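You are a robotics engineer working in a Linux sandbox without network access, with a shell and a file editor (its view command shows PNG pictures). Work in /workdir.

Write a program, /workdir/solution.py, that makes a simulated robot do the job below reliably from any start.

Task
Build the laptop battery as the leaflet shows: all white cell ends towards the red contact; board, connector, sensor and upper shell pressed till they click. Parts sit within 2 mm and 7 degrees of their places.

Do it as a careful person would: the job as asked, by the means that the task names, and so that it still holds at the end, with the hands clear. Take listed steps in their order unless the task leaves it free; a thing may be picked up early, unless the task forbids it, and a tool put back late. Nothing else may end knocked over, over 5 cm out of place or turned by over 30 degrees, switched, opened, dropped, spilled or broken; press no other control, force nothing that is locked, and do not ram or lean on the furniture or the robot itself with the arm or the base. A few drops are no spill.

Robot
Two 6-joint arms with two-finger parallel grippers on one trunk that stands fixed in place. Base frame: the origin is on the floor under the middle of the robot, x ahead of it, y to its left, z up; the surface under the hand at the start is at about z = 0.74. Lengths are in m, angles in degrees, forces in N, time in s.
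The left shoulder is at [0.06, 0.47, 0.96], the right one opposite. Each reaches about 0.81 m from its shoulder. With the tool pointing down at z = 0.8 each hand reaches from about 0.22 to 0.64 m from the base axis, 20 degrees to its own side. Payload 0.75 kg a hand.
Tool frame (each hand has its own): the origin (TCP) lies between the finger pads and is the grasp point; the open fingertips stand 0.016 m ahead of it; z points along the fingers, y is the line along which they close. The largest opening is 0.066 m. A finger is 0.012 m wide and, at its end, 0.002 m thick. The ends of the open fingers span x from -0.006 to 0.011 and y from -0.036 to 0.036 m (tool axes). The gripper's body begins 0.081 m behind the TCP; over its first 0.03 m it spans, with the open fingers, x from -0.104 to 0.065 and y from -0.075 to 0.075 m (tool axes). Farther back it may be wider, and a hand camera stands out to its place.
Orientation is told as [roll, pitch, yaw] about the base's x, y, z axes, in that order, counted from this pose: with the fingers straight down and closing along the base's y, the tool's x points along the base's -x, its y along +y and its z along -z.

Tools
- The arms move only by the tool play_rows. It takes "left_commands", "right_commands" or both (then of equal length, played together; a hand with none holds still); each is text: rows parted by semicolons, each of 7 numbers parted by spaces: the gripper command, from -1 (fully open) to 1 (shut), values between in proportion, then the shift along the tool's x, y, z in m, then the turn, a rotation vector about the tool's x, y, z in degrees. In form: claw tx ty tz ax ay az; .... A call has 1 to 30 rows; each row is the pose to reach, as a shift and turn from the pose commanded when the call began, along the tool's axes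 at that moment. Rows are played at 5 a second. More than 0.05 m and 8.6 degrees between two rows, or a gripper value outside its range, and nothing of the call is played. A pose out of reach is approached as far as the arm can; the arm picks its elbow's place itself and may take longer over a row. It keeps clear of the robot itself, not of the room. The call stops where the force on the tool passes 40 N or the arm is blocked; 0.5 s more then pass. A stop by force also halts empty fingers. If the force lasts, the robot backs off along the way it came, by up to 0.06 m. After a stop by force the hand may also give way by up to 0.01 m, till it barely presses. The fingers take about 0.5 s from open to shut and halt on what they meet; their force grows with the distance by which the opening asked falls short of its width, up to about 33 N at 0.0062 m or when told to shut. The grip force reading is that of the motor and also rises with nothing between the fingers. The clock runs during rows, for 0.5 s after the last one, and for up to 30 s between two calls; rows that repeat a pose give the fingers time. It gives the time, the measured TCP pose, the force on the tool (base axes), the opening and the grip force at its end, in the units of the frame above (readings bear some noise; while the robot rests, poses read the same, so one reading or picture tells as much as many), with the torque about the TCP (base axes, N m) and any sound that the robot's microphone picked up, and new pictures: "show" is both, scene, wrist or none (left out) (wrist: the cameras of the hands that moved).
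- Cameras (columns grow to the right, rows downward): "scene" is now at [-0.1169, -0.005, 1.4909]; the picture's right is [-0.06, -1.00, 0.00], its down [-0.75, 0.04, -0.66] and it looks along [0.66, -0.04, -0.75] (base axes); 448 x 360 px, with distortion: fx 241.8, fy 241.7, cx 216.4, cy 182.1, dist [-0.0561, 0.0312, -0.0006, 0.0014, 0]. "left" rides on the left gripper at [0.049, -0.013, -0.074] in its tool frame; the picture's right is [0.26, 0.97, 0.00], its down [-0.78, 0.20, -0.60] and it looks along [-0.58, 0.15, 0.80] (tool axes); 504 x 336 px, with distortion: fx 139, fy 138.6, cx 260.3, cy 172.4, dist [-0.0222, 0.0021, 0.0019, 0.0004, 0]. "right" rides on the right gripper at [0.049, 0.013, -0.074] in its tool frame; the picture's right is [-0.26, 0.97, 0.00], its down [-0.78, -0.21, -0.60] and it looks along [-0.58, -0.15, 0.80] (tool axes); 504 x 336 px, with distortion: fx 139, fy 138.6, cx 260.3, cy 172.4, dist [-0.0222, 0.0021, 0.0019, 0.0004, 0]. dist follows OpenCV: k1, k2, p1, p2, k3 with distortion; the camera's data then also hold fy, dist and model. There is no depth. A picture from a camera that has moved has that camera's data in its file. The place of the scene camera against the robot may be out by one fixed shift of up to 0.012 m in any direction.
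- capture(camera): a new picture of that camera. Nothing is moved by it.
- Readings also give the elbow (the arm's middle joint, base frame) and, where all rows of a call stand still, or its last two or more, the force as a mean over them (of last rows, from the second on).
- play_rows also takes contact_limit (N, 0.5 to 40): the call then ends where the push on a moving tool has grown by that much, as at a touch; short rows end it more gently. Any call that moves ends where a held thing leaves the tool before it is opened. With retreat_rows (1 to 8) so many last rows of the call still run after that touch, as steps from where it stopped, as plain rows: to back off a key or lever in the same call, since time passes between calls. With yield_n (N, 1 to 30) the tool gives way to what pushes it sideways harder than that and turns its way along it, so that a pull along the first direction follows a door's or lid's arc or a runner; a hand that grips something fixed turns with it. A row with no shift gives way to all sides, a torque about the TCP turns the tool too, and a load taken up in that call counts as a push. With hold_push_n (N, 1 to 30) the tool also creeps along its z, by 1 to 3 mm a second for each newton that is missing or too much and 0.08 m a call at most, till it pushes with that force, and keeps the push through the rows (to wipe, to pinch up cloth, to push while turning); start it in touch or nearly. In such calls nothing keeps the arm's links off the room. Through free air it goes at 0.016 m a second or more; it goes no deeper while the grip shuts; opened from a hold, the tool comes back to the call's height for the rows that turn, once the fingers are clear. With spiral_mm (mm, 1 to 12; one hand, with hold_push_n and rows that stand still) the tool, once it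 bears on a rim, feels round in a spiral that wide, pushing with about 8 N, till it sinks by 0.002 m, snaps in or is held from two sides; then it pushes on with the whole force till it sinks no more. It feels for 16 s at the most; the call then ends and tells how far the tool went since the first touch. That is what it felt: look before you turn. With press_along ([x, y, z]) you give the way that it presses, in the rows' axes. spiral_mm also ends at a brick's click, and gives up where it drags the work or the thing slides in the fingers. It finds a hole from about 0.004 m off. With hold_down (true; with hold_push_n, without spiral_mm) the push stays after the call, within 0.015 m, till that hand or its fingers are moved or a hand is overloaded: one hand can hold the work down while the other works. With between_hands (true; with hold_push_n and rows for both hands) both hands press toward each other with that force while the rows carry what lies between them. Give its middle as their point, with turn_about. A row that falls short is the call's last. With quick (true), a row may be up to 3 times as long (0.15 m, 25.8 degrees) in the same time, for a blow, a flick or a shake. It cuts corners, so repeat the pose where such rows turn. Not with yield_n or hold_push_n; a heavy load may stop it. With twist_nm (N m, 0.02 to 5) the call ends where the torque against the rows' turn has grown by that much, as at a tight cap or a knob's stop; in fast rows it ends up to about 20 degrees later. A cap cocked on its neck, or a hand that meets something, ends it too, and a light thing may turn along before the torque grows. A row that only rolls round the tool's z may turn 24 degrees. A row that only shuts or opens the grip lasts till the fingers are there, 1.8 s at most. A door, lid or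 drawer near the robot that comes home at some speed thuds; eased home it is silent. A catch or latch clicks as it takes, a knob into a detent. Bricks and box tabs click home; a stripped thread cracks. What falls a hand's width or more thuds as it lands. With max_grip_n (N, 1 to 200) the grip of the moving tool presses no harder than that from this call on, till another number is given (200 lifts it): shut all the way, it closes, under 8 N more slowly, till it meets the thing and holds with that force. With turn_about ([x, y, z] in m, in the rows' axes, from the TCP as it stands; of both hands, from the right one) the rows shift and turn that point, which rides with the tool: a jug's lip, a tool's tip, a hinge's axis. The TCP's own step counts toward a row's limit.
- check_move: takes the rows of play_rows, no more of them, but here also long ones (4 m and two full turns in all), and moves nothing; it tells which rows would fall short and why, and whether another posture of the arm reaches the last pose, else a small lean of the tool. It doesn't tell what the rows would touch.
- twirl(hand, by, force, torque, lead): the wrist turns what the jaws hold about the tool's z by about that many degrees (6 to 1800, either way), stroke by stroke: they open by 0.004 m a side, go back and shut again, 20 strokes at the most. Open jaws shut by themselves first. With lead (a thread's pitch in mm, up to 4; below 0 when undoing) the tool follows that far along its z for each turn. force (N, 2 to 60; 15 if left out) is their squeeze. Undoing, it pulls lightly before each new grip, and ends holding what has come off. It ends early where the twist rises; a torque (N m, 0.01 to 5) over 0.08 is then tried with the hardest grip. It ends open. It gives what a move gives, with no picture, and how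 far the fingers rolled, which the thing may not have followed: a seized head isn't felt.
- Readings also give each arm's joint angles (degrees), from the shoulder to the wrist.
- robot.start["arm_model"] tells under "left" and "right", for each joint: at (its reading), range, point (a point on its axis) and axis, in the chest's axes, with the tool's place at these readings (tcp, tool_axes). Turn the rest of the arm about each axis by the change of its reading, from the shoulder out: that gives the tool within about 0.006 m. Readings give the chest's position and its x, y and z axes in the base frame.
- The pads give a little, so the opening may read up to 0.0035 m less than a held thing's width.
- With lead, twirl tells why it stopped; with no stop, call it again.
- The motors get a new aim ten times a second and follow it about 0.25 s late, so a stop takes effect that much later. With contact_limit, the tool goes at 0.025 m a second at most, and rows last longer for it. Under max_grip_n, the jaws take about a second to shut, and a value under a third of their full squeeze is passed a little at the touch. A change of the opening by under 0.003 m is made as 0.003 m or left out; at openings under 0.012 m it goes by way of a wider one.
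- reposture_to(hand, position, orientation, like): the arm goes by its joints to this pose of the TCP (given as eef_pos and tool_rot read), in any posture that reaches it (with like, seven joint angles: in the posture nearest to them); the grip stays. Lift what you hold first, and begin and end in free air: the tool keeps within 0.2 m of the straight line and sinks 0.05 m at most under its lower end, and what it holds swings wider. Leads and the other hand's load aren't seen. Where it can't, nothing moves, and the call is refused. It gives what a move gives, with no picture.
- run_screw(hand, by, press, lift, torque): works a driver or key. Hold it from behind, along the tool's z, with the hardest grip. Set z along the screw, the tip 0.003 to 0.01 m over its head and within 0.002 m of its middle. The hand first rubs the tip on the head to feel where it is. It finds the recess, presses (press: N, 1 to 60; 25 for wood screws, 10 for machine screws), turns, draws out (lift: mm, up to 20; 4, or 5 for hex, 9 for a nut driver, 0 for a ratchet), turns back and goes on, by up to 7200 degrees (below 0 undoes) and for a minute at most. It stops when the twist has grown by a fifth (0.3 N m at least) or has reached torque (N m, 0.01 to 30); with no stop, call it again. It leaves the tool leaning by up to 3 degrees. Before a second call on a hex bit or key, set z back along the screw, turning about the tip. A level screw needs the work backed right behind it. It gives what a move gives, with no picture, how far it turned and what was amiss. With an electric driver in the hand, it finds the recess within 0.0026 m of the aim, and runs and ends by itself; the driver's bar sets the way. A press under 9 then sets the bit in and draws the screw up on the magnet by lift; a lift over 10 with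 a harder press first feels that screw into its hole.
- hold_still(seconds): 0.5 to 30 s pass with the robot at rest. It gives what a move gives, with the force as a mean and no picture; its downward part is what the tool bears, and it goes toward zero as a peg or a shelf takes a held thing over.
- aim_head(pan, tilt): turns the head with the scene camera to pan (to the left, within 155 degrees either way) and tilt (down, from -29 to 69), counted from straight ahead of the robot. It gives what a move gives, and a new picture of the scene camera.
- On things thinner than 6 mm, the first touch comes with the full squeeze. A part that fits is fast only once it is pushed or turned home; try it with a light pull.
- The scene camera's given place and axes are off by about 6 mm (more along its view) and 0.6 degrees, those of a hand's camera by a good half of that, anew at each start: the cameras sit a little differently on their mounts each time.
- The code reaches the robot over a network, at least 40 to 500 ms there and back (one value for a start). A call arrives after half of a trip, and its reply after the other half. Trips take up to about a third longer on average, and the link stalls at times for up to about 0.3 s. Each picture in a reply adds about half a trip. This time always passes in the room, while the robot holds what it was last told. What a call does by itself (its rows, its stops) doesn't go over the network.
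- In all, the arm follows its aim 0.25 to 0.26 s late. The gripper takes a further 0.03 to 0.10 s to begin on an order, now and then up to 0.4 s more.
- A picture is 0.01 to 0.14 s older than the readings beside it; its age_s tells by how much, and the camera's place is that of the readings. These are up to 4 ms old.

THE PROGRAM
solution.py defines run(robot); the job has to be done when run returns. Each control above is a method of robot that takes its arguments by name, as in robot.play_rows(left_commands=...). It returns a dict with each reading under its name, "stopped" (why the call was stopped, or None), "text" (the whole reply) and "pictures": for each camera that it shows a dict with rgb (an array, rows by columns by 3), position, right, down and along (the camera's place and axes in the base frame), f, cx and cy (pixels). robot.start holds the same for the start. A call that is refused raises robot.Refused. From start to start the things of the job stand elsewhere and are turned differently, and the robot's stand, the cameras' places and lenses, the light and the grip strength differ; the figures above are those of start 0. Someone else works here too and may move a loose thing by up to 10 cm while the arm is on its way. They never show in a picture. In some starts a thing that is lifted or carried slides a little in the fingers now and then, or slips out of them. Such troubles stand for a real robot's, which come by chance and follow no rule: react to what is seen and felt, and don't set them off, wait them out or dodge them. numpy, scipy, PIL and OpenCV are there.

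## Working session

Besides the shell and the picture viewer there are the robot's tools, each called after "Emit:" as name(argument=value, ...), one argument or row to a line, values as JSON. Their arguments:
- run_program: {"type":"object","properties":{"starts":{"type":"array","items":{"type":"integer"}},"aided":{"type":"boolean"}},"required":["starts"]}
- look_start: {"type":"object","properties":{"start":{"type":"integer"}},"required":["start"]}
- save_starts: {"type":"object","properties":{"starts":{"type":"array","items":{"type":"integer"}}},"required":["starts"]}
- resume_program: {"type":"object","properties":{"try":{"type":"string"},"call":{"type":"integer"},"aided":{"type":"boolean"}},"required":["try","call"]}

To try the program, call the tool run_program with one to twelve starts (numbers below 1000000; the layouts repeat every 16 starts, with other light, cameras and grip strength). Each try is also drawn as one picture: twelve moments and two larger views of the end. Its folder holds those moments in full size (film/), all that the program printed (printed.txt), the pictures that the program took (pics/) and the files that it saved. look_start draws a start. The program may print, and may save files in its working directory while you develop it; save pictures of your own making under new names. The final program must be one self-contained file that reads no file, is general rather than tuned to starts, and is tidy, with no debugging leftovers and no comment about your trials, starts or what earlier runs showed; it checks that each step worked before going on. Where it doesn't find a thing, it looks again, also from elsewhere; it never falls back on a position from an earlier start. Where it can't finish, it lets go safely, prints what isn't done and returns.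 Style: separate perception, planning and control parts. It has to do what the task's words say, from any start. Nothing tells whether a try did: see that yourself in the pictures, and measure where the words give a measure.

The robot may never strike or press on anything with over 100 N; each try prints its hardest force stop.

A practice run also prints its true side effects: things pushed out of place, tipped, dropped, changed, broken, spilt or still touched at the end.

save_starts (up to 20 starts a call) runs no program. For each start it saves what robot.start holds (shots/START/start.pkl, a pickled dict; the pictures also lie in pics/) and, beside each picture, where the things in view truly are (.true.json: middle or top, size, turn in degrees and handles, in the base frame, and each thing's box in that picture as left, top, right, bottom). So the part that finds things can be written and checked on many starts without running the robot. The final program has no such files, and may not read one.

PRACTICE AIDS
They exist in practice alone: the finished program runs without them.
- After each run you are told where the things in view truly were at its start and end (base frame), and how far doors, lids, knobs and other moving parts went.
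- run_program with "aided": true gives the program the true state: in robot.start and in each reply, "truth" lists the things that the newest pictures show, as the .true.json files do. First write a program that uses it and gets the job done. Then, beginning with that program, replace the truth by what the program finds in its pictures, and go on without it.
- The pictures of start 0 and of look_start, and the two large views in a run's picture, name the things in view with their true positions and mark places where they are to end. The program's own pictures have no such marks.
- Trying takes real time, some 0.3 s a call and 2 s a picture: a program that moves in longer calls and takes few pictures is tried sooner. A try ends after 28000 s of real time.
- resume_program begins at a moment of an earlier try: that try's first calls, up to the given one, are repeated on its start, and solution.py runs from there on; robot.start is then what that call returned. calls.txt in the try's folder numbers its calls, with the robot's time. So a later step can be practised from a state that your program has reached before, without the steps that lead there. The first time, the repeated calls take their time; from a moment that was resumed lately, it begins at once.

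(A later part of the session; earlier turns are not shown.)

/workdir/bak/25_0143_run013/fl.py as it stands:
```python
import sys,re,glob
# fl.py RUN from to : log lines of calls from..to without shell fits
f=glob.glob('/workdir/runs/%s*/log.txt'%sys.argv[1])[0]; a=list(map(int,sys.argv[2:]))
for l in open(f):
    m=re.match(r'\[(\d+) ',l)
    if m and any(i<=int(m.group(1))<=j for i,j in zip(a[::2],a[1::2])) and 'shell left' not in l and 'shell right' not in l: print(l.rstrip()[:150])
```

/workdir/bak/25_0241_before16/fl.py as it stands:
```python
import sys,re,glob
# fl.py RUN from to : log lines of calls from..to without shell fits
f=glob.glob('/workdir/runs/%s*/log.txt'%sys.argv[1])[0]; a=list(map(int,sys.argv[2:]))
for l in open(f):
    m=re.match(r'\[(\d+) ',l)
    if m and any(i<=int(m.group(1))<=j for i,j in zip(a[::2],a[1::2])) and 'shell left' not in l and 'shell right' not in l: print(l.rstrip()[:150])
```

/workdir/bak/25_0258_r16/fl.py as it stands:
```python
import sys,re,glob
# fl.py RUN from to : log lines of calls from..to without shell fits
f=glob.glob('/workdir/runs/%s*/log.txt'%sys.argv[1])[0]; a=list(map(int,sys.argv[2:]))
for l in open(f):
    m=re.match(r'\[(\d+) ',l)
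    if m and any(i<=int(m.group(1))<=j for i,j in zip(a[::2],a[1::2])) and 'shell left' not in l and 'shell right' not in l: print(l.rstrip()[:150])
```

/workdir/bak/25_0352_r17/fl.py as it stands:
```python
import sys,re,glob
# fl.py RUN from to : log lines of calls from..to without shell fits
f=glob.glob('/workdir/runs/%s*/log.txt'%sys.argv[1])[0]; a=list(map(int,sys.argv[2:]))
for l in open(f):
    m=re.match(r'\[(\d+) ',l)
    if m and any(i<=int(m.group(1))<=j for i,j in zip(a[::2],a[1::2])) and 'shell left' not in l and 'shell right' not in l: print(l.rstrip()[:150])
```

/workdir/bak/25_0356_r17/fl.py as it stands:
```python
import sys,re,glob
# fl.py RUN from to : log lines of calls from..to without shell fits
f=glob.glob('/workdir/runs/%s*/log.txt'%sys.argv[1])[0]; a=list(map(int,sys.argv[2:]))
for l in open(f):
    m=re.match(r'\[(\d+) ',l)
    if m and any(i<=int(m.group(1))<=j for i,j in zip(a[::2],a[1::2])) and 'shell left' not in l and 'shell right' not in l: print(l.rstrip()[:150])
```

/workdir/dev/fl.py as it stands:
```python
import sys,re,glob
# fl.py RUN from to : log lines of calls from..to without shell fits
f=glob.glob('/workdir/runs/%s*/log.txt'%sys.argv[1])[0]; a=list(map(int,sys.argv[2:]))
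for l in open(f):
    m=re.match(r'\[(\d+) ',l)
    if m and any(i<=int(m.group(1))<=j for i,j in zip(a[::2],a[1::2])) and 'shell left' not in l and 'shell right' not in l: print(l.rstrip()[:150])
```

```bash
cd /workdir; ls runs | tail -14; cat src/h_handle.py src/i_fit.py src/j_job.py
```

```text
016_start54
016_start57
017_start64
017_start65
017_start67
017_start68
017_start69
017_start71
017_start72
017_start74
017_start75
017_start76
017_start78
017_start79
# ======================================================================================
# Control: looking round, and handling parts
# ======================================================================================

class Rig:
    """Both arms and the bench, with the moves through free air and the looks at the table."""

    def __init__(self, robot):
        self.robot, self.bench = robot, Bench()
        self.arms = [Arm(robot, "left"), Arm(robot, "right")]
        self.planner = Planner(self.bench, self.arms)

    def travel(self, arm, goal, **how):
        return arm.run(self.planner.route(arm, goal), **how)

    @staticmethod
    def parked(arm):
        return pointing([300, 380 * arm.sign, 1000], -30 * arm.sign)

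    def park(self, arm):
        if distance(arm.tool, self.parked(arm))[0] > 40:
            self.travel(arm, self.parked(arm))

    def make_way(self, arm):
        self.park(self.planner.other(arm))

    def scene(self):
        return View(self.robot.capture(camera="scene")["pictures"]["scene"])

    def get_ready(self):
        """Find the lower shell, learn how the hands and their cameras truly sit, and find the parts."""
        bench = self.bench
        for arm in self.arms:
            self.park(arm)
        scene = self.scene()
        score, bench.shell = find_shell(scene)
        for pan in 0, 25, -25:
            if score < 0.6:
                scene = View(self.robot.aim_head(pan=pan, tilt=52)["pictures"]["scene"])
                score, bench.shell = find_shell(scene)
        if score < 0.6:
            raise Trouble("the lower shell is not to be seen")
        scene.rgb *= table_gain(scene, bench.shell)
        views = []
        for arm in self.arms:
            wide = self.look_over(arm)
            arm.gain = np.median([table_gain(view, bench.shell) for view in wide], 0)
            for view in wide:
                view.rgb *= arm.gain
            views += wide + self.calibrate(arm)
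            self.park(arm)
        bench.take_stock([view.arm.place(view) for view in views] + [scene], KINDS, True)

    def look_over(self, arm):
        spots = (320, 400), (480, 400), (470, 170), (320, 90)
        return [self.travel(arm, pointing([x, y * arm.sign, 950]), show=True) for x, y in spots]

    def calibrate(self, arm):
        views = []
        for seed in range(3):
            fresh = []
            for goal, opening in zip(self.planner.sights(arm, seed), (OPEN, OPEN, 36, OPEN, 36)):
                arm.opening = opening
                fresh.append(self.travel(arm, goal, show=True))
            calibrate_camera(arm, fresh[:4])
            views += fresh
            missed = [view for k, view in enumerate(fresh) if not self.bench.register(view, k < 3)]
            if sum(not self.bench.register(view) for view in missed) <= 1:
                note("calibrated", arm.side, arm.calibration.x[:15])  #dev
                return views
        raise Trouble("the %s hand's camera does not make out the lower shell" % arm.side)

    def search(self, kind, everywhere):
        """Look closely where a part was last seen and, if need be, over the whole table."""
        bench, views, spots = self.bench, [], self.bench.last_seen.get(kind, [])[:1]
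        for arm in self.arms:
            goals = [goal for spot in spots for goal in self.planner.closer_sights(arm, spot)]
            if goals or everywhere or not spots:
                self.make_way(arm)
                arm.opening = OPEN
                views += [self.travel(arm, goal, show=True) for goal in goals]
                views += self.look_over(arm) if everywhere or not spots else []
                self.park(arm)
        scene = self.scene()
        scene.rgb *= table_gain(scene, bench.shell)
        bench.take_stock(views + [scene], [kind], False)


class Handler:
    """Picks parts up, passes them on and sets them down. A step ends early, with nothing amiss,
    where a closer look shows that it has to be planned anew."""

    ROUGH, NEAR = np.array([6, 6, 4, 5, 5, 7.0]), np.array([2, 2, 2, 1.5, 1.5, 2])
    SLIPPED = np.array([1.5, 0.3, 1.0, 2, 3.5, 1.2])

    def __init__(self, rig):
        self.rig, self.bench, self.planner = rig, rig.bench, rig.planner

    def watch(self, part, view, spread=SLIPPED):
        """See that a part is still in the hand, and how."""
        if part.dropped:
            raise Trouble("the %s has slipped out" % part.kind.name)
        self.bench.locate_held(part, view, spread)

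    def sight(self, part, views, spread):
        if not self.bench.locate(part, views, spread):
            self.bench.lose(part)
            raise Trouble("the %s is not where it was seen" % part.kind.name)

    def close_on(self, part, grasp):
        """The last of the way to a part, and the grip."""
        arm, goal = grasp.arm, part.lying @ grasp.tool
        part.tries, part.shaky = part.tries + 1, True
        arm.settle(drawn_back(goal, 11), 1.0)
        arm.move(goal, 5, free=False)
        arm.settle(goal, 1.2, tries=2)
        note("at the grasp", arm.side, arm.miss(goal))  #dev
        if np.linalg.norm(arm.miss(goal)) > 4.5:
            raise Trouble("the fingers do not get to the %s" % part.kind.name)
        arm.grip(0, 5)
        note("gap %.1f of %.1f" % (arm.gap, grasp.width))  #dev
        if not max(0.45 * grasp.width, grasp.width - 4) < arm.gap < grasp.width + 0.5:
            raise Trouble("the fingers have not got the %s" % part.kind.name)
        part.grasped(arm, grasp.width)

    def pick(self, part, grasp):
        arm, planned = grasp.arm, part.lying
        if part.tries > 3:
            self.bench.lose(part)
            raise Trouble("the %s cannot be picked up" % part.kind.name)
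        part.tries += 1
        self.planner.tried.append(planned @ grasp.tool)
        self.rig.make_way(arm)
        arm.opening = max(spread_for(grasp.width), 30)
        views = [self.rig.travel(arm, drawn_back(planned @ grasp.tool, 45), show=True)]
        self.sight(part, views, self.ROUGH)
        tips = apply(part.lying @ grasp.tool, finger_cloud(arm.opening))
        for other in self.bench.parts:
            if other is not part and other.place is None and clearance(tips, [(other.kind.solid, other.lying)]) < 8:
                self.bench.locate(other, views, self.ROUGH / 2)
        if distance(planned, part.lying)[1] > 25 or np.isinf(
                self.planner.stand_cost(arm, part.lying @ grasp.tool[None], spread_for(grasp.width), part, 0.3)[0]):
            return self.planner.tried.pop()
        arm.opening, planned = spread_for(grasp.width), part.lying
        views.append(arm.move(drawn_back(planned @ grasp.tool, 15), 15, show=True))
        self.sight(part, views, self.NEAR)
        if distance(planned, part.lying)[1] > 25:
            return self.planner.tried.pop()
        self.close_on(part, grasp)
        self.planner.tried.pop()
        self.watch(part, arm.move(shift(0, 0, 24) @ arm.tool, 8, show=True))

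    def hand_over(self, part, giving, taking):
        giver, taker, planned = giving.arm, taking.arm, part.in_hand
        self.rig.park(taker)
        self.watch(part, self.rig.travel(giver, self.planner.meeting(giving, taking) @ giving.tool, show=True))
        if np.greater(distance(planned, part.in_hand), (3, 8)).any():
            return
        part.lying, taker.opening = part.pose, max(spread_for(taking.width), 30)
        self.rig.travel(taker, drawn_back(part.lying @ taking.tool, 70))
        views = []
        for way, spread in (38, [4, 4, 4, 2, 2, 2]), (13, [2, 2, 2, 1.5, 1.5, 1.5]):
            views.append(taker.move(drawn_back(part.lying @ taking.tool, way), 15, show=True))
            self.bench.locate_offered(part, views, spread)
            if distance(planned, part.in_hand)[1] > 45:
                return taker.move(drawn_back(taker.tool, 60))
            taker.opening = spread_for(taking.width)
        part.regrasps += 1
        self.close_on(part, taking)
        giver.grip(spread_for(giving.width))
        giver.move(drawn_back(giver.tool, 55), 12)
        self.rig.park(giver)
        self.watch(part, taker.grip(0, 0, show=True))

    def let_go(self, part):
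        """Open the fingers, draw them off and see where the part stays."""
        arm = part.holder
        arm.relax()
        part.released()
        arm.grip(loosened(part.kind, part.width))
        arm.move(drawn_back(arm.tool, 12), 4, free=False)
        arm.opening = max(arm.opening, 30)
        return arm.move(drawn_back(arm.tool, 16), 8, show=True)

    def set_down(self, part, taking=None):
        arm = part.holder
        spot = self.planner.stopover(part, Grasp(arm, inv(part.in_hand), part.width), taking)[1]
        if spot is None:
            raise Trouble("there is no room for the %s" % part.kind.name)
        self.rig.make_way(arm)
        self.watch(part, self.rig.travel(arm, shift(0, 0, 22) @ spot @ inv(part.in_hand), show=True))
        spot = min((spot @ twin for twin in part.kind.twins), key=lambda T: distance(T, part.pose)[1])
        arm.move(shift(0, 0, 4) @ spot @ inv(part.in_hand), 8)
        arm.bear(spot @ inv(part.in_hand), -2.5 * Z, 4)
        part.regrasps += 1
        self.sight(part, [self.let_go(part)], self.NEAR)

    def touch(self, arm, tool):
        """Bring shut fingertips down on something, and give the pose in which they bear on it."""
        arm.settle(shift(0, 0, 7) @ tool, 1.0)
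        for depth in 1.5, 4, 7:
            arm.move(shift(0, 0, -depth) @ tool, 3, free=False)
            if arm.miss(shift(0, 0, -depth) @ tool)[2] < -1.2:
                break
        return arm.tool

    def lift_off(self, arm):
        arm.relax()
        arm.move(shift(0, 0, 14) @ arm.tool, 5, free=False)
        arm.opening = 36
        return arm.move(drawn_back(arm.tool, 20), 10, show=True)

    def pull_nearer(self, part):
        """Hook the fingertips behind a part that is too far away to be gripped, and draw it nearer."""
        plan = self.planner.pull(part)
        if not plan:
            self.bench.lose(part)
            raise Trouble("the %s is out of reach" % part.kind.name)
        arm, tool, way, moved = plan
        note("pull", arm.side, tool[:3, 3], tool[:3, 2], way)  #dev
        self.rig.make_way(arm)
        planned, arm.opening = part.lying, 36
        self.sight(part, [self.rig.travel(arm, drawn_back(shift(0, 0, 12) @ tool, 35), show=True)], self.ROUGH)
        if np.greater(distance(planned, part.lying), (8, 10)).any():
            return
        tool, arm.opening = part.lying @ inv(planned) @ tool, 0
        arm.move(shift(0, 0, 12) @ tool, 12)
        arm.settle(shift(0, 0, 9) @ tool, 1.5)
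        arm.move(shift(0, 0, -3) @ tool, 3, free=False)
        arm.bear(shift(way - 4 * Z) @ tool, unit(way) - 0.5 * Z, 18)
        note("pulled", arm.miss(shift(way) @ tool))  #dev
        part.lying = moved
        arm.move(shift(-4 * unit(way)) @ arm.tool, 2, free=False)
        self.sight(part, [self.lift_off(arm)], 1.5 * self.ROUGH)
# ======================================================================================
# Control: putting parts into the lower shell
# ======================================================================================

class Fitter(Handler):
    """The joints are too soft and sticky to hit a slot exactly. So one corner of a part goes in
    first, with room to spare, and is then pushed against the slot's end, which guides the rest."""

    SPARE = 2.5

    def check(self, part, view, carried=False):
        """See how the hand stands to the shell, and the part to the hand."""
        self.bench.register(view)
        self.watch(part, view, self.SLIPPED * (1 if carried else part.kind.plain))

    def put_in(self, part, place):
        arm, kind = part.holder, part.kind
        self.rig.make_way(arm)
        _, spin, entry = self.planner.entry(part, place)
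        part.reframe(spin)
        planned = part.in_hand
        if kind is LID:
            return self.put_on(part, place)

        def tool(*where, **how):
            return entry.pose(*where, **how) @ inv(part.in_hand)

        self.check(part, self.rig.travel(arm, tool(kind.mouth + 20, 1, self.SPARE), show=True), True)
        if np.greater(distance(planned, part.in_hand), (3, 8)).any():
            return
        part.twins, part.evidence, clicks = part.twins[:1], part.evidence[:1], arm.clicks
        for across in 0, 0, 0.6, -0.6, 0, 1.2, -1.2, 0, 0.6, -0.6:
            if self.lead_toe(part, entry, tool, across) and self.lower_heel(part, entry, tool):
                if kind is CELL or self.work_down(part, entry, tool):
                    break
            if arm.clicks > clicks:
                break
            arm.relax()
        else:
            self.planner.tried.append(arm.tool)
            raise Trouble("the %s does not find its slot" % kind.name)
        if kind.clicks and arm.clicks == clicks:
            self.press(arm, -self.bench.shell[:3, 0])
        view = self.let_go(part)
        part.lying, part.clicked = self.bench.seat(place) @ shift(0, 0, 1), kind.clicks and arm.clicks > clicks
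        self.review(part, place, view)

    def lead_toe(self, part, entry, tool, across):
        """Dip the toe, and tell whether it has gone into the slot."""
        arm, top, deep = part.holder, max(part.kind.mouth, RIM - FLOOR), part.kind.mouth - entry.rise
        self.check(part, arm.move(tool(top + 5, 1, self.SPARE, across), 4, show=True))
        tolerance = 1.2 - 0.6 * np.abs(entry.aside)
        arm.settle(tool(top + 3, 1, self.SPARE, across), tolerance, part.in_hand @ entry.toe)
        note("hover", entry.state(part.pose))  #dev
        arm.move(tool(deep - 0.7, 1, self.SPARE, across), 2.5, free=False)
        note("dip", entry.state(part.pose), "wanted %.1f" % deep)  #dev
        return entry.state(part.pose).toe < (deep + top) / 2

    def lower_heel(self, part, entry, tool):
        """Push the toe against the slot's end and let the heel down; tell whether it has gone in."""
        arm, deep = part.holder, part.kind.mouth - entry.rise
        for force in 0.8, 1.6, 2.6:
            arm.bear(tool(deep + 0.2, 1), force * entry.ahead, 3)
            note("slide", entry.state(part.pose))  #dev
            if entry.state(part.pose).back < -4:
                return False
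            if entry.state(part.pose).back > 1.2 and force < 2.5:
                continue
            arm.bear(tool(deep - 1, 0.6), force * entry.ahead - (force - 0.3) * Z)
            note("heel", entry.state(part.pose))  #dev
            if entry.state(part.pose).heel < part.kind.mouth - 1.2:
                arm.bear(tool(entry.last), 0.4 * entry.ahead, 3)
                note("level", entry.state(part.pose))  #dev
                return True
        return False

    def work_down(self, part, entry, tool):
        """Rock a part under a light push till it is down, and tell whether it is."""
        arm, height, clicks = part.holder, np.inf, part.holder.clicks
        for amount in 0, 1, 1.8, 2.5:
            for along, across in ((1, 1), (-1, -1), (1, -1), (-1, 1)) if amount else ():
                push = amount * (0.5 * along * entry.ahead + 0.3 * across * entry.aside)
                arm.bear(tool(0, yaw=along * across * amount * 15 / part.kind.half[1]), push - 2.5 * Z, rest=0)
            self.check(part, arm.bear(tool(0), -2.5 * Z, show=True))
            state = entry.state(part.pose)
            note("down", state)  #dev
            before, height = height, max(state.toe, state.heel)
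            if height < (2.2 if part.kind.clicks else 1.2) or before - 0.4 < height < 3.2 or arm.clicks > clicks:
                break
        return height < 3.2

    def press(self, arm, inward, most=26):
        """Press down harder and harder till something clicks. A slight slant keeps the shell from tipping."""
        start, clicks = arm.tool, arm.clicks
        for force in range(6, most + 1, 2):
            arm.bear(start, force * (0.08 * inward - Z), 1)
            note("press", force, "reads %.0f" % arm.force, -arm.miss(start))  #dev
            if arm.clicks > clicks or arm.force > 33 or np.linalg.norm(arm.miss(start)) > 7:
                break
        return arm.clicks > clicks

    def review(self, part, place, view):
        """See whether a part that has been let go sits in its place. A click is proof of that."""
        bench, spread = self.bench, part.kind.plain * np.array([1, 1, 3, 3, 3, 1.5])
        bench.register(view)
        seen = bench.locate(part, [view], spread)
        for goal in () if seen or part.clicked else self.planner.closer_sights(view.arm, part.lying[:3, 3]):
            view = self.rig.travel(view.arm, goal, show=True)
            bench.register(view)
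            seen = seen or bench.locate(part, [view], 2 * spread)
        offset = bench.offset(part, place)
        note("review", part.kind.name, offset.ravel(), part.clicked, seen)  #dev
        if not seen and not part.clicked:
            bench.lose(part)
            raise Trouble("the %s is not in its place" % part.kind.name)
        if part.clicked or not part.kind.clicks and max(np.abs(offset[:, :2]).max(), offset[:, 2].max()) < 3:
            bench.seat_part(part, place)

    def is_started(self, part, place):
        """Whether a loose part is in its slot, but not home."""
        offset = self.bench.offset(part, place)
        return np.abs(offset[:, :2]).max() < 2.5 and offset[:, 2].max() < part.kind.mouth - 1.5

    def press_home(self, part, place):
        """Press with the fingertips on a part that is in its slot."""
        bench, kind = self.bench, part.kind
        heights = bench.offset(part, place)[:, 2]
        along = 0.5 * kind.half[1] * np.clip(heights[1] - heights[0], -1, 1)
        across = heading(part.lying[:3, 1]) - 90

        def point():
            return apply(part.lying, along * Y) + kind.half[2] * Z

        cost, arm, tool = self.planner.touch(part, [point() + 3 * Z], (across, across + 180))
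        if np.isinf(cost):
            raise Trouble("the %s cannot be pressed" % kind.name)
        self.rig.make_way(arm)
        tool, arm.opening = shift(-point() - 3 * Z) @ tool, 36
        view = self.rig.travel(arm, drawn_back(shift(point()) @ tool, 25), show=True)
        bench.register(view)
        bench.locate(part, [view], self.NEAR / 2)
        arm.opening = 0
        self.touch(arm, shift(point()) @ tool)
        part.clicked |= self.press(arm, -bench.shell[:3, 0], 26 if kind.clicks else 8) and kind.clicks
        part.lying = shift((bench.seat(place)[2, 3] - part.lying[2, 3]) / 2 * Z) @ part.lying
        self.review(part, place, self.lift_off(arm))

    def put_on(self, lid, place):
        """Hook a front corner of the upper shell over the lip, draw it up to the lip, and fold it down."""
        arm, seat, planned = lid.holder, self.bench.seat(place), lid.in_hand
        end = 1 if (inv(lid.in_hand) @ TIP)[1, 3] > 0 else -1
        corners = LID.half * [(-1, end, -1), (-1, -end, -1), (1, end, -1), (1, -end, -1)]
        inward = seat[:3, 0] - end * seat[:3, 1]

        def tool(height, out=(0, 0), tilt=0.0, roll=0.0):
            tipped = about(shift(corners[0]), [0, 0, 0, -end * tilt, -roll, 0])
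            return seat @ shift(-out[0], end * out[1], height) @ tipped @ inv(lid.in_hand)

        def state():
            return apply(inv(seat) @ lid.pose, corners) - corners

        self.check(lid, self.rig.travel(arm, tool(26, (65, 0)), show=True), True)
        if np.greater(distance(planned, lid.in_hand), (5, 8)).any():
            return
        arm.move(tool(22), 15)
        arm.settle(tool(20, (0, 0), 0.7, 4), 1.0)
        arm.move(tool(6, (0.5, 0.5), 0.7, 4), 4)
        for out in (1, 1), (1, 1), (2, 2), (0.3, 2), (2, 0.3):
            arm.move(tool(4.5, out, 0.7, 4), 3, free=False)
            arm.settle(tool(4, out, 0.7, 4), 0.8)
            note("lid hover", state().ravel())  #dev
            arm.bear(tool(-1, out, 0.7, 4), -1.0 * Z, 3)
            note("lid corner", state().ravel())  #dev
            arm.bear(tool(0, (0, 0), 0.7, 4), 1.5 * inward - 1.5 * Z, 3)
            note("lid drawn", state().ravel())  #dev
            arm.bear(tool(0, (0, 0), 0, 4), 1.5 * inward - 2 * Z, 2)
            note("lid edge", state().ravel())  #dev
            arm.bear(tool(0), 1.0 * inward - 3 * Z, 4)
            note("lid folded", state().ravel())  #dev
            self.check(lid, arm.bear(tool(0), -4 * Z, show=True))
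            note("lid seen", state().ravel())  #dev
            lid.clicked = self.press(arm, 0 * X)
            note("lid pressed", state().ravel())  #dev
            if lid.clicked:
                break
            arm.relax()
        self.review(lid, place, self.let_go(lid))
# ======================================================================================
# The job
# ======================================================================================

class Job:
    """Takes the steps of the leaflet in their order, each till its part is seen in place."""

    MOVES, SEARCHES, DEAR = 24, 4, 12.0

    def __init__(self, robot):
        self.rig = Rig(robot)
        self.bench, self.planner, self.hands = self.rig.bench, self.rig.planner, Fitter(self.rig)
        self.steps = [(kind, place) for kind in KINDS for place in kind.places]

    def done(self, place):
        return any(part.place is place for part in self.bench.parts)

    def loose(self, kind):
        return [part for part in self.bench.parts if part.kind is kind and part.place is None]

    def fill(self, kind, place):
        searches = pulls = presses = 0
        for _ in range(self.MOVES):
            trace_move(self)  #dev
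            try:
                parts = self.loose(kind)
                held = [part for part in parts if part.holder]
                started = [part for part in parts if not part.holder and self.hands.is_started(part, place)]
                if not parts:
                    searches += 1
                    if searches > self.SEARCHES:
                        return
                    self.rig.search(kind, searches > 1)
                elif started and presses < 3:
                    presses += 1
                    self.hands.press_home(started[0], place)
                elif started and self.bench.offset(started[0], place)[:, 2].max() < 3:
                    print("The %s sits in its place, but no click was heard." % kind.name)
                    self.bench.seat_part(started[0], place)
                else:
                    near = [part for part in parts if np.abs(self.bench.offset(part, place)).max() < 40]
                    plans = [(*self.planner.holds(part, place), part) for part in held or near or parts]
                    cost, series, part = min(plans, key=lambda plan: plan[0])
                    note("plan", kind.name, "%.1f" % cost, series and [(g.arm.side, g.in_air) for g in series], part.pose[:3, 3])  #dev
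                    if not held and (series is None or cost > self.DEAR and pulls < 2 and kind is not CELL):
                        pulls += 1
                        self.hands.pull_nearer(part)
                    else:
                        self.advance(part, place, series)
            except Trouble as trouble:
                note("TROUBLE", trouble)  #dev
                self.recover()
            if self.done(place):
                return

    def advance(self, part, place, series):
        if not part.holder:
            self.hands.pick(part, series[0])
        elif series is None:
            self.hands.set_down(part)
        elif len(series) == 1:
            self.hands.put_in(part, place)
        elif series[1].in_air:
            self.hands.hand_over(part, *series[:2])
        else:
            self.hands.set_down(part, series[1])

    def recover(self):
        """After trouble: notice what has been dropped, and get the hands clear of things, empty ones first."""
        for part in [part for part in self.bench.parts if part.holder and part.dropped]:
            self.bench.lose(part)
        holders = [part.holder for part in self.bench.parts]
        for arm in sorted(self.rig.arms, key=lambda arm: arm in holders):
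            try:
                if arm in holders:
                    arm.move(shift(0, 0, 20) @ arm.tool, 5, free=False)
                elif distance(arm.tool, self.rig.parked(arm))[0] > 40:
                    arm.grip(min(arm.gap + 8, OPEN) if arm.gap > 0.5 and arm.opening == 0 else arm.opening)
                    arm.move(drawn_back(arm.tool, 40), 8, free=False)
            except Trouble:
                pass

    def work(self):
        self.rig.get_ready()
        for kind, place in self.steps:
            trace_step(self, kind, place)  #dev
            self.fill(kind, place)
            if not self.done(place):
                note("GAVE UP", kind.name); self.clear_away(); continue  #dev
                raise Trouble("the %s could not be fitted" % kind.name)

    def clear_away(self):
        """Set down what is still held, and take the hands away."""
        for _ in range(3):
            try:
                for part in [part for part in self.bench.parts if part.holder]:
                    self.hands.set_down(part)
                for arm in self.rig.arms:
                    self.rig.park(arm)
                return
            except Trouble:
                self.recover()


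def run(robot):
    job = Job(robot)
    trace_start(job)  #dev
    try:
        job.work()
    except Trouble as trouble:
        print("Stopped: %s." % trouble)
    job.clear_away()
    left = [kind.name for kind, place in job.steps if not job.done(place)]
    print("Not done: %s." % ", ".join(left) if left else "The battery is built.")
    trace_end()  #dev
```

```bash
cd /workdir; python3 dev/sl.py 017_start64 13 4000; python3 dev/sl.py 017_start65 4,5,6 4000; python3 dev/sl.py 017_start67 3,4,5 5000; python3 dev/sl.py 017_start75 5 4000
```

```text
##### 017_start64 
 STEP13@1263 
  [566] plan 8.8 L @0.4 g54.8/56.0 
  [576] plan 6.5 L lid hover [-1.5 1.6 2.5 -1.5 1.6 4.3 -1.6 1.6 6.3 -1.7 1.6 8 lid corner [-1.1 0.9 1.1 -2.0 0.9 4.7 -1.2 0.7 5.1 -2.2 0.8  lid drawn [-0.0 -1.6 1.1 -0.3 -1.6 5.1 -0.2 -1.6 5.2 -0.5 -1 lid edge [-0.0 -1.7 1.1 -0.3 -1.7 3.3 -0.2 -1.7 5.2 -0.4 -1. lid folded [0.7 -2.3 2.9 1.9 -2.3 3.7 0.7 -2.0 3.2 1.9 -1.9  lid seen [0.7 -2.3 2.9 2.4 -2.3 2.4 0.7 -1.8 3.5 2.4 -1.8 3. p6 p8 p10 p12 p14 p16 p18 p20 p22 p24 p26 lid pressed [0.2 3.2 -0.7 -7.9 3.7 -13.1 0.1 1.1 2.0 -8.0 1. lid hover [0.3 0.8 4.5 1.1 0.8 8.0 0.1 1.0 8.7 0.9 1.1 12.1] lid corner [-0.3 1.4 0.1 0.3 1.5 2.9 -0.4 1.6 4.2 0.1 1.6 6. lid drawn [0.9 -0.1 0.2 3.5 -0.0 2.6 0.8 0.6 3.9 3.4 0.6 6.3 lid edge [0.9 -0.1 0.4 3.2 -0.1 0.5 0.7 0.5 4.0 3.1 0.5 4.2] lid folded [1.8 0.2 1.7 0.1 0.2 1.1 1.8 -0.2 2.7 0.1 -0.2 2. lid seen [1.5 0.5 2.0 0.5 0.8 13.3 1.4 0.4 3.4 0.5 0.7 14.6] p6 p8 p10 p12 p14 p16 p18 p20 p22 p24 p26 lid pressed [1.6 9.8 -2.8 -13.5 10.3 -6.6 1.3 6.0 1.0 -13.7  lid hover [-2.3 1.6 4.3 -2.9 1.6 7.6 -2.4 1.5 8.1 -3.0 1.5 1 lid corner [-1.7 2.6 0.5 -3.2 2.6 3.8 -1.8 2.3 4.6 -3.4 2.3  lid drawn [1.8 0.2 -0.3 3.0 0.2 1.8 1.6 0.5 3.7 2.9 0.5 5.8] lid edge [1.8 0.2 -0.3 4.0 0.2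 -0.2 1.6 0.7 3.5 3.9 0.7 3.7] lid folded [2.3 0.3 1.3 1.3 0.3 1.0 2.3 0.0 2.2 1.2 0.0 1.9] lid seen [1.7 1.2 2.4 -1.5 2.0 21.1 1.7 0.4 2.9 -1.5 1.2 21. p6 p8 p10 p12 p14 p16 p18 p20 p22 p24 p26 lid pressed [1.6 6.5 -1.3 -14.4 7.1 3.4 1.4 2.5 1.7 -14.7 3. lid hover [-0.0 2.2 4.7 -0.4 2.2 7.3 -0.1 2.2 8.4 -0.5 2.2 1 lid corner [0.3 3.0 -0.0 0.2 3.1 2.0 0.1 3.1 4.0 0.0 3.1 6.1 lid drawn [1.6 -0.9 0.6 3.3 -0.8 4.0 1.5 -0.4 4.3 3.2 -0.3 7 lid edge [1.7 -1.2 0.4 3.9 -1.1 0.8 1.5 -0.6 4.2 3.7 -0.6 4. lid folded [1.9 -0.5 2.2 -0.2 -0.5 2.2 1.8 -1.0 3.0 -0.2 -1. lid seen [1.6 -2.0 1.6 7.8 -1.8 8.2 1.5 -0.4 4.3 7.7 -0.2 10 p6 p8 p10 p12 p14 p16 p18 p20 p22 p24 p26 lid pressed [0.8 2.3 -1.3 -1.1 2.4 -6.2 0.6 1.8 3.1 -1.3 1.8 lid hover [-1.3 0.4 4.2 -0.7 0.5 6.2 -1.4 0.6 8.2 -0.8 0.6 1 lid corner [0.0 2.7 -0.1 -0.0 2.7 2.0 -0.1 2.7 3.9 -0.2 2.7  lid drawn [1.5 0.4 0.1 3.0 0.4 3.2 1.3 0.8 3.9 2.9 0.9 7.1] lid edge [1.5 0.6 -0.3 1.6 0.6 0.6 1.3 0.6 3.9 1.5 0.6 4.7] lid folded [2.5 0.2 1.9 2.0 0.2 1.7 2.5 0.0 2.5 2.0 0.0 2.3] lid seen [2.1 -0.0 1.5 4.4 0.0 5.7 2.1 0.6 3.2 4.3 0.6 7.4] p6 p8 p10 p12 p14 p16 p18 p20 p22 lid pressed [1.7 8.7 -2.4 -5.7 9.1 -12.6 1.5 6.7 1.4 -5.8 7. REV(-2.0 7.9 -8.1 -1.1 7.6 4.3) False True 
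  [682] plan 1.0 R @-1.0 g54.8/56.0 
  [691] plan 0.5 R lid hover [-1.2 -0.6 3.9 -1.0 -0.7 7.4 -1.3 -0.8 7.7 -1.1 -0 lid corner [-0.3 -0.2 3.1 -0.9 -0.2 6.6 -0.4 -0.1 7.2 -1.0 - lid drawn [2.6 0.1 3.5 -0.2 0.1 5.7 2.5 0.8 7.6 -0.3 0.7 9.9 lid edge [3.2 0.3 4.2 0.1 0.3 4.9 3.0 1.1 8.3 -0.1 1.0 8.9] lid folded [2.8 0.9 5.6 1.9 0.9 6.2 2.8 1.1 5.6 1.9 1.1 6.3] lid seen [2.7 1.1 8.6 1.9 1.0 1.8 2.7 1.3 9.6 1.9 1.2 2.8] p6 p8 p10 p12 p14 p16 p18 p20 p22 lid pressed [3.2 0.1 8.5 1.7 -0.1 -0.7 3.2 0.6 10.1 1.7 0.4  lid hover [-1.3 -1.0 2.5 -1.2 -1.1 6.2 -1.4 -1.1 6.6 -1.3 -1 lid corner [0.3 0.2 1.9 0.4 0.2 5.9 0.1 0.1 6.0 0.3 0.1 10.0 lid drawn [2.7 1.5 1.7 0.6 1.4 5.7 2.6 1.9 6.0 0.4 1.9 10.0] lid edge [2.7 1.4 2.4 0.6 1.4 4.9 2.5 1.8 6.6 0.5 1.8 9.0] lid folded [2.9 1.6 3.8 2.1 1.6 5.7 2.9 1.8 4.6 2.1 1.8 6.5] lid seen [3.2 1.5 9.5 2.0 1.3 1.8 3.2 1.8 9.6 2.0 1.6 1.9] p6 p8 p10 p12 p14 p16 p18 p20 p22 lid pressed [3.7 0.2 10.3 1.2 -0.1 -1.4 3.7 0.9 11.2 1.2 0.6 lid hover [-2.3 -2.8 3.8 -1.9 -2.8 6.0 -2.4 -2.9 7.6 -2.0 -2 lid corner [-0.4 -1.0 2.2 -1.1 -1.1 6.4 -0.5 -0.9 6.5 -1.2 - lid drawn [1.2 2.0 2.0 -0.2 2.0 6.5 1.0 2.3 6.3 -0.4 2.2 10. lid edge [1.6 2.0 2.8 -0.1 2.0 5.7 1.4 2.4 7.1 -0.3 2.4 10.0 lid folded [2.1 2.2 3.9 2.2 2.2 6.7 2.1 2.2 4.7 2.2 2.2 7.5] lid seen [1.9 1.3 10.7 2.1 1.1 1.3 1.9 1.3 11.7 2.1 1.1 2.3] p6 p8 p10 p12 p14 p16 p18 p20 p22 p24 p26 lid pressed [1.3 -0.6 12.1 1.0 -1.2 -3.2 1.3 -0.4 14.2 1.0 - lid hover [-0.8 -2.6 4.4 0.6 -2.6 6.8 -0.9 -2.9 8.2 0.5 -3.0 lid corner [1.2 -2.0 2.9 0.9 -2.1 6.0 1.1 -2.0 7.2 
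##### 017_start65 
 STEP4@398 
  [171] plan inf  pull right [571.9 -94.3 760.0] [0.4 0.2 -0.9] [-19.0 -32.9 - pulled [2.0 -1.5 4.4] 
  [182] plan 4.5 RL~ @-0.6 g17.1/18.0 
  [188] plan 3.0 RL~ @0.0 g4.2/6.2 
  [204] plan 0.5 L | d(1.0 b2.8 a-0.3) s(1.4 b-0.6) h(5.0) LV(2.1 2.0) DN(2.2 -0.4) p6 p8 p10 *snap* p12 REV(0.2 -0.2 1.0 0.0 -0.2 0.9) True True 
 STEP5@499 
  [220] plan 4.2 RL~ @0.6 g33.0/34.0 
  [227] plan 4.0 RL~ 
  [232] plan 3.6 RL~ @0.6 g5.4/6.0 
  [248] plan 1.0 L | d(7.1 b3.4 a2.2) | d(0.9 b2.7 a-0.2) s(1.7 b-0.2) h(6.9) s(2.9 b-0.5) h(5.9) LV(4.1 4.2) DN(2.1 2.2) p6 p8 *snap* p10 REV(0.9 -1.5 -0.0 1.0 -1.5 1.3) True True 
 STEP6@617 
  [272] plan 4.3 LR~ @-1.0 g15.0/16.0 
  [281] plan 3.8 LR~ @0.7 g5.4/6.0 
  [293] plan 1.3 R | d(6.0 b2.5 a2.6) | d(13.5 b5.6 a5.3) | d(13.0 b4.8 a1.9) | d(12.8 b5.8 a2.7) | d(12.4 b5.5 a1.3) | d(12.6 b5.5 a3.7) | d(6.3 b4.2 a0.5) | d(6.3 b3.2 a0.2) | d(3.4 b4.5 a1.6) s(4.0 b0.6) h(9.0) s(6.6 b-2.5) h(6.0) LV(3.4 3.5) DN(3.1 3.4) DN(2.9 3.1) p6 p8 p10 p12 p14 p16 p18 p20 p22 p24 REV(-0.6 4.0 -0.1 -0.6 3.9 -1.5) False True 
  [374] plan 2.4 R @-5.6 T:the fingers.. heat sensor 
  [386] plan 3.1 R @-2.5 g12.9/6.0 T:the fingers.. heat sensor 
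  [399] plan 4.8 R T:the heat se..be picked up found(0.37,480,-20,743) (0.2,480,-20,74 
  [412] plan inf  T:the heat se..out of reach found(0.24,480,-20,749) (0.22,480,-20,7 
  [434] plan 6.4 L 
  [436] plan inf  T:the heat se..out of reach found(0.03,480,-20,743) (-0.04,480,-20, found(0.02,480,-20,743) (-0.04,480,-20, GAVE UP heat sensor
##### 017_start67 
 STEP3@304 
  [134] plan 0.9 R @-0.8 g2.7/4.0 
  [143] plan 0.6 R | d(2.8 b3.0 a0.1) s(3.1 b1.1) h(4.9) LV(1.0 1.0) DN(0.7 0.5) REV(-0.3 0.0 0.9 -0.3 0.0 0.9) False True 
 STEP4@345 
  [156] plan inf  pull right [633.9 -140.2 758.2] [0.4 0.2 -0.9] [-63.0 0.0 -0 
  [157] plan inf  pull right [641.8 -142.0 760.3] [0.5 0.1 -0.8] [-87.9 -4.1 - pulled [-1.8 -2.0 1.7] T:the control.. it was seen found(0.75,587,-120,746) (-0.58,579,-17 
  [179] plan 18.2 RL~ @-5.8 T:the fingers..ontrol board 
  [190] plan 13.7 RL~ @-1.6 g17.3/18.0 
  [200] plan 3.0 RL~ @-0.1 g4.1/6.2 
  [214] plan 0.7 L | d(0.8 b2.7 a0.9) s(0.7 b0.3) h(4.5) LV(1.0 1.0) DN(-0.0 1.1) p6 p8 p10 *snap* p12 REV(0.1 -0.2 1.1 0.0 -0.2 1.0) True True 
 STEP5@489 
  [229] plan 6.2 RL~ @0.0 g22.8/24.0 
  [239] plan 3.4 RL~ 
  [244] plan 7.2 RL~R~ @0.1 g5.4/6.0 
  [259] plan 4.2 LR~ @-0.2 g5.4/6.0 
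  [273] plan 1.2 R | d(5.0 b0.7 a0.9) s(5.0 b-0.4) h(8.7) s(4.6 b-0.2) h(8.2) s(5.8 b-1.7) h(8.2) | d(10.1 b7.4 a2.5) | d(4.0 b0.0 a0.6) s(4.2 b-0.7) h(8.7) s(4.7 b-1.3) h(8.1) s(5.1 b-1.6) h(7.9) | d(3.4 b5.1 a0.8) s(4.4 b-0.4) h(8.3) s(5.1 b-1.3) h(8.3) s(5.4 b-1.7) h(11.9) | d(10.3 b5.7 a3.9) | d(10.4 b4.7 a2.6) | d(4.0 b3.3 a-0.7) s(3.8 b-0.6) h(21.7) s(1.1 b-2.3) h(16.0) s(10.0 b-18.3) | d(7.0 b2.4 a0.9) | d(8.8 b2.8 a1.8) | d(4.7 b2.1 a0.4) s(3.4 b-0.9) h(8.1) s(4.5 b-1.2) h(7.8) s(4.5 b-0.9) h(7.2) T:the connect..ind its slot 
  [366] plan 5.5 RL 
  [373] plan 1.7 L @-0.3 g5.1/6.0 
  [383] plan 0.9 L | d(3.8 b4.5 a1.1) s(4.4 b-0.1) h(8.0) s(3.8 b0.1) h(7.5) s(5.2 b0.0) h(7.3) | d(4.6 b1.5 a1.3) s(5.2 b-0.0) h(7.9) s(4.7 b-0.2) h(11.3) s(6.3 b-0.1) h(10.0) | d(11.0 b6.7 a2.8) | d(10.5 b5.2 a1.0) | d(10.8 b5.5 a2.5) | d(9.9 b4.7 a3.5) | d(10.8 b7.3 a0.9) | d(10.8 b5.4 a1.2) | d(9.2 b4.4 a3.7) | d(9.4 b5.0 a1.2) T:the connect..ind its slot 
  [455] plan 3.3 L | d(9.6 b5.1 a1.6) | d(7.8 b5.1 a2.9) | d(7.7 b5.4 a3.5) | d(9.8 b4.2 a0.9) | d(7.3 b4.8 a1.9) | d(9.2 b5.3 a2.9) | d(8.9 b3.7 a-0.5) | d(8.6 b3.7 a0.7) | d(8.4 b6.1 a2.0) | d(8.0 b2.7 a0.9) T:the connect..ind its slot 
  [513] plan 4.1 L | d(13.2 b-0.1 a1.2) | d(13.1 b0.4 a2.8) | d(3.9 b0.8 a4.0) s(3.9 b0.2) h(8.4) s(4.3 b-4.0) h(8.2) s(3.9 b-9.6) | d(1.1 b3.8 a-1.3) s(1.5 b-1.1) h(7.2) s(2.7 b-5.0) | d(10.0 b0.2 a2.6) | d(10.6 b1.3 a2.2) | d(10.4 b0.4 a-0.2) | d(1.9 b2.1 a0.5) s(2.4 b-2.0) h(7.9) s(3.0 b-4.3) | d(10.7 b0.5 a2.2) | d(1.6 b2.6 a1.0) s(3.5 b-1.6) h(7.4) s(4.5 b-4.4) T:the connect..ind its slot 
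  [595] plan 7.0 L | d(13.6 b7.4 a1.7) | d(6.9 b5.7 a3.5) | d(6.8 b4.7 a3.8) | d(6.7 b5.2 a1.9) | d(5.9 b3.1 a0.7) | d(6.2 b4.1 a0.7) | d(6.6 b3.7 a-1.1) | d(6.8 b3.1 a2.7) | d(7.5 b4.1 a2.4) | d(7.7 b4.7 a1.3) T:the connect..ind its slot OUT OF TIME real 1705 cpu 119
##### 017_start75 
 STEP5@539 
  [283] plan 6.2 LR~ @-0.0 g33.0/34.0 
  [294] plan 5.6 LR~ @-0.0 g5.4/6.0 
  [312] plan 2.9 R | d(1.8 b2.1 a0.1) s(1.4 b0.2) h(3.5) LV(-0.3 -0.5) DN(-0.7 -0.7) p6 p8 p10 p12 p14 p16 p18 REV(0.2 -0.2 -0.6 0.3 -0.2 -0.6) False True p6 p8 p10 p12 p14 p16 p18 p20 p22 p24 REV(0.5 0.1 0.5 0.7 0.1 -0.0) False True p6 p8 p10 p12 p14 p16 p18 p20 p22 REV(0.6 0.6 2.0 1.1 0.5 1.2) False True p6 p8 p10 p12 p14 p16 REV(0.8 0.7 2.1 1.2 0.7 1.5) False True
```

```bash
cd /workdir; ls runs/017_start64 runs/017_start64/film; ls runs/017_start64/pics | tail -30; python3 dev/fl.py 017_start64 564 600 | cut -c1-260
```

```text
runs/017_start64:
calls.pkl
calls.txt
cases.pkl
film
film.png
fit
log.txt
pics
printed.txt
solution.py
st

runs/017_start64/film:
00_0s.png
01_53s.png
02_141s.png
03_226s.png
04_350s.png
05_545s.png
06_757s.png
07_987s.png
08_1181s.png
09_1406s.png
10_1731s.png
11_1891s.png
862_right.json
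862_right.png
869_right.json
869_right.png
870_right.json
870_right.png
886_right.json
886_right.png
909_right.json
909_right.png
928_right.json
928_right.png
950_right.json
950_right.png
970_right.json
970_right.png
982_right.json
982_right.png
988_right.json
988_right.png
990_right.json
990_right.png
994_left.json
994_left.png
995_left.json
995_left.png
997_left.json
997_left.png
999_right.json
999_right.png
[566 1263]  fit 200 lying battery cell agr 0.13 len 146 [0.3 0.1 -1.4 1.1 0.0 0.2] share 0.52 [0.0]
[566 1263]    truth lying err [-0.2 -0.9 -0.3] tool [-0.7 -0.3 0.6] start off 1.6 tilt 76
[566 1263] review battery cell [0.4 0.1 -1.0 0.2 0.1 0.3] False True
[566 1263] === STEP 13 upper battery shell cpu 129
[566 1263] plan upper battery shell 8.8 (left,False) [586.6 -42.0 747.5]
[567 1267]  fit 201 lying upper battery shell agr 0.23 len 423 [11.5 18.2 -0.5 0.1 0.1 10.8] share -0.09 [0.0 -224.7]
[567 1267]    truth lying err [10.1 -35.8 -0.0] tool [-31.6 6.3 18.5] start off 54.0 tilt 0
[568 1269]  fit 202 lying upper battery shell agr 0.21 len 822 [0.9 -2.3 -0.2 0.4 0.7 0.0] share -0.10 [0.0]
[568 1269]    truth lying err [11.0 -38.1 -0.3] tool [-34.3 -0.4 20.0] start off 37.2 tilt 0
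[574 1277] at the grasp left [-0.7 -1.7 0.4]
[575 1279] gap 54.8 of 56.0
[576 1281]  fit 203 held upper battery shell agr 0.25 len 382 [-4.1 -0.1 -1.5 0.9 5.9 0.3] share 0.01 [0.0]
[576 1281]    truth held err [12.0 -40.4 -8.8] tool [-32.2 -0.6 28.5] start off 39.7 tilt 0
[576 1281] plan upper battery shell 6.5 (left,False) [601.0 -28.4 764.2]
[577 1284]  fit 205 held upper battery shell agr 0.21 len 382 [-0.1 0.1 -0.3 -0.5 0.2 0.3] share 0.33 [0.0]
[577 1284]    truth held err [-1.1 -40.4 -4.3] tool [-30.4 -1.3 26.9] start off 40.7 tilt 6
[585 1296] lid hover [-1.5 1.6 2.5 -1.5 1.6 4.3 -1.6 1.6 6.3 -1.7 1.6 8.1]
[586 1297] lid corner [-1.1 0.9 1.1 -2.0 0.9 4.7 -1.2 0.7 5.1 -2.2 0.8 8.7]
[587 1299] lid drawn [-0.0 -1.6 1.1 -0.3 -1.6 5.1 -0.2 -1.6 5.2 -0.5 -1.6 9.2]
[588 1300] lid edge [-0.0 -1.7 1.1 -0.3 -1.7 3.3 -0.2 -1.7 5.2 -0.4 -1.7 7.4]
[589 1302] lid folded [0.7 -2.3 2.9 1.9 -2.3 3.7 0.7 -2.0 3.2 1.9 -1.9 4.0]
[590 1304]  fit 207 held upper battery shell agr 0.24 len 380 [-0.5 0.0 -0.1 -0.3 0.2 0.1] share 0.65 [0.0]
[590 1304]    truth held err [0.4 -42.1 -3.5] tool [-32.1 -0.3 27.4] start off 41.9 tilt 6
[590 1304] lid seen [0.7 -2.3 2.9 2.4 -2.3 2.4 0.7 -1.8 3.5 2.4 -1.8 3.0]
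[591 1306] press 6 reads 11 [-0.1 0.4 -0.1]
[592 1307] press 8 reads 13 [-0.2 0.5 -0.4]
[593 1308] press 10 reads 17 [-0.2 0.8 -0.5]
[594 1309] press 12 reads 18 [-0.3 1.1 -0.4]
[595 1310] press 14 reads 20 [-0.5 1.7 -0.5]
[596 1311] press 16 reads 22 [-0.8 2.8 -1.3]
[597 1312] press 18 reads 24 [-0.9 2.8 -1.4]
[598 1314] press 20 reads 26 [-1.0 3.2 -1.8]
[599 1315] press 22 reads 27 [-0.9 3.5 -1.9]
[600 1316] press 24 reads 30 [-0.8 4.0 -2.4]
```

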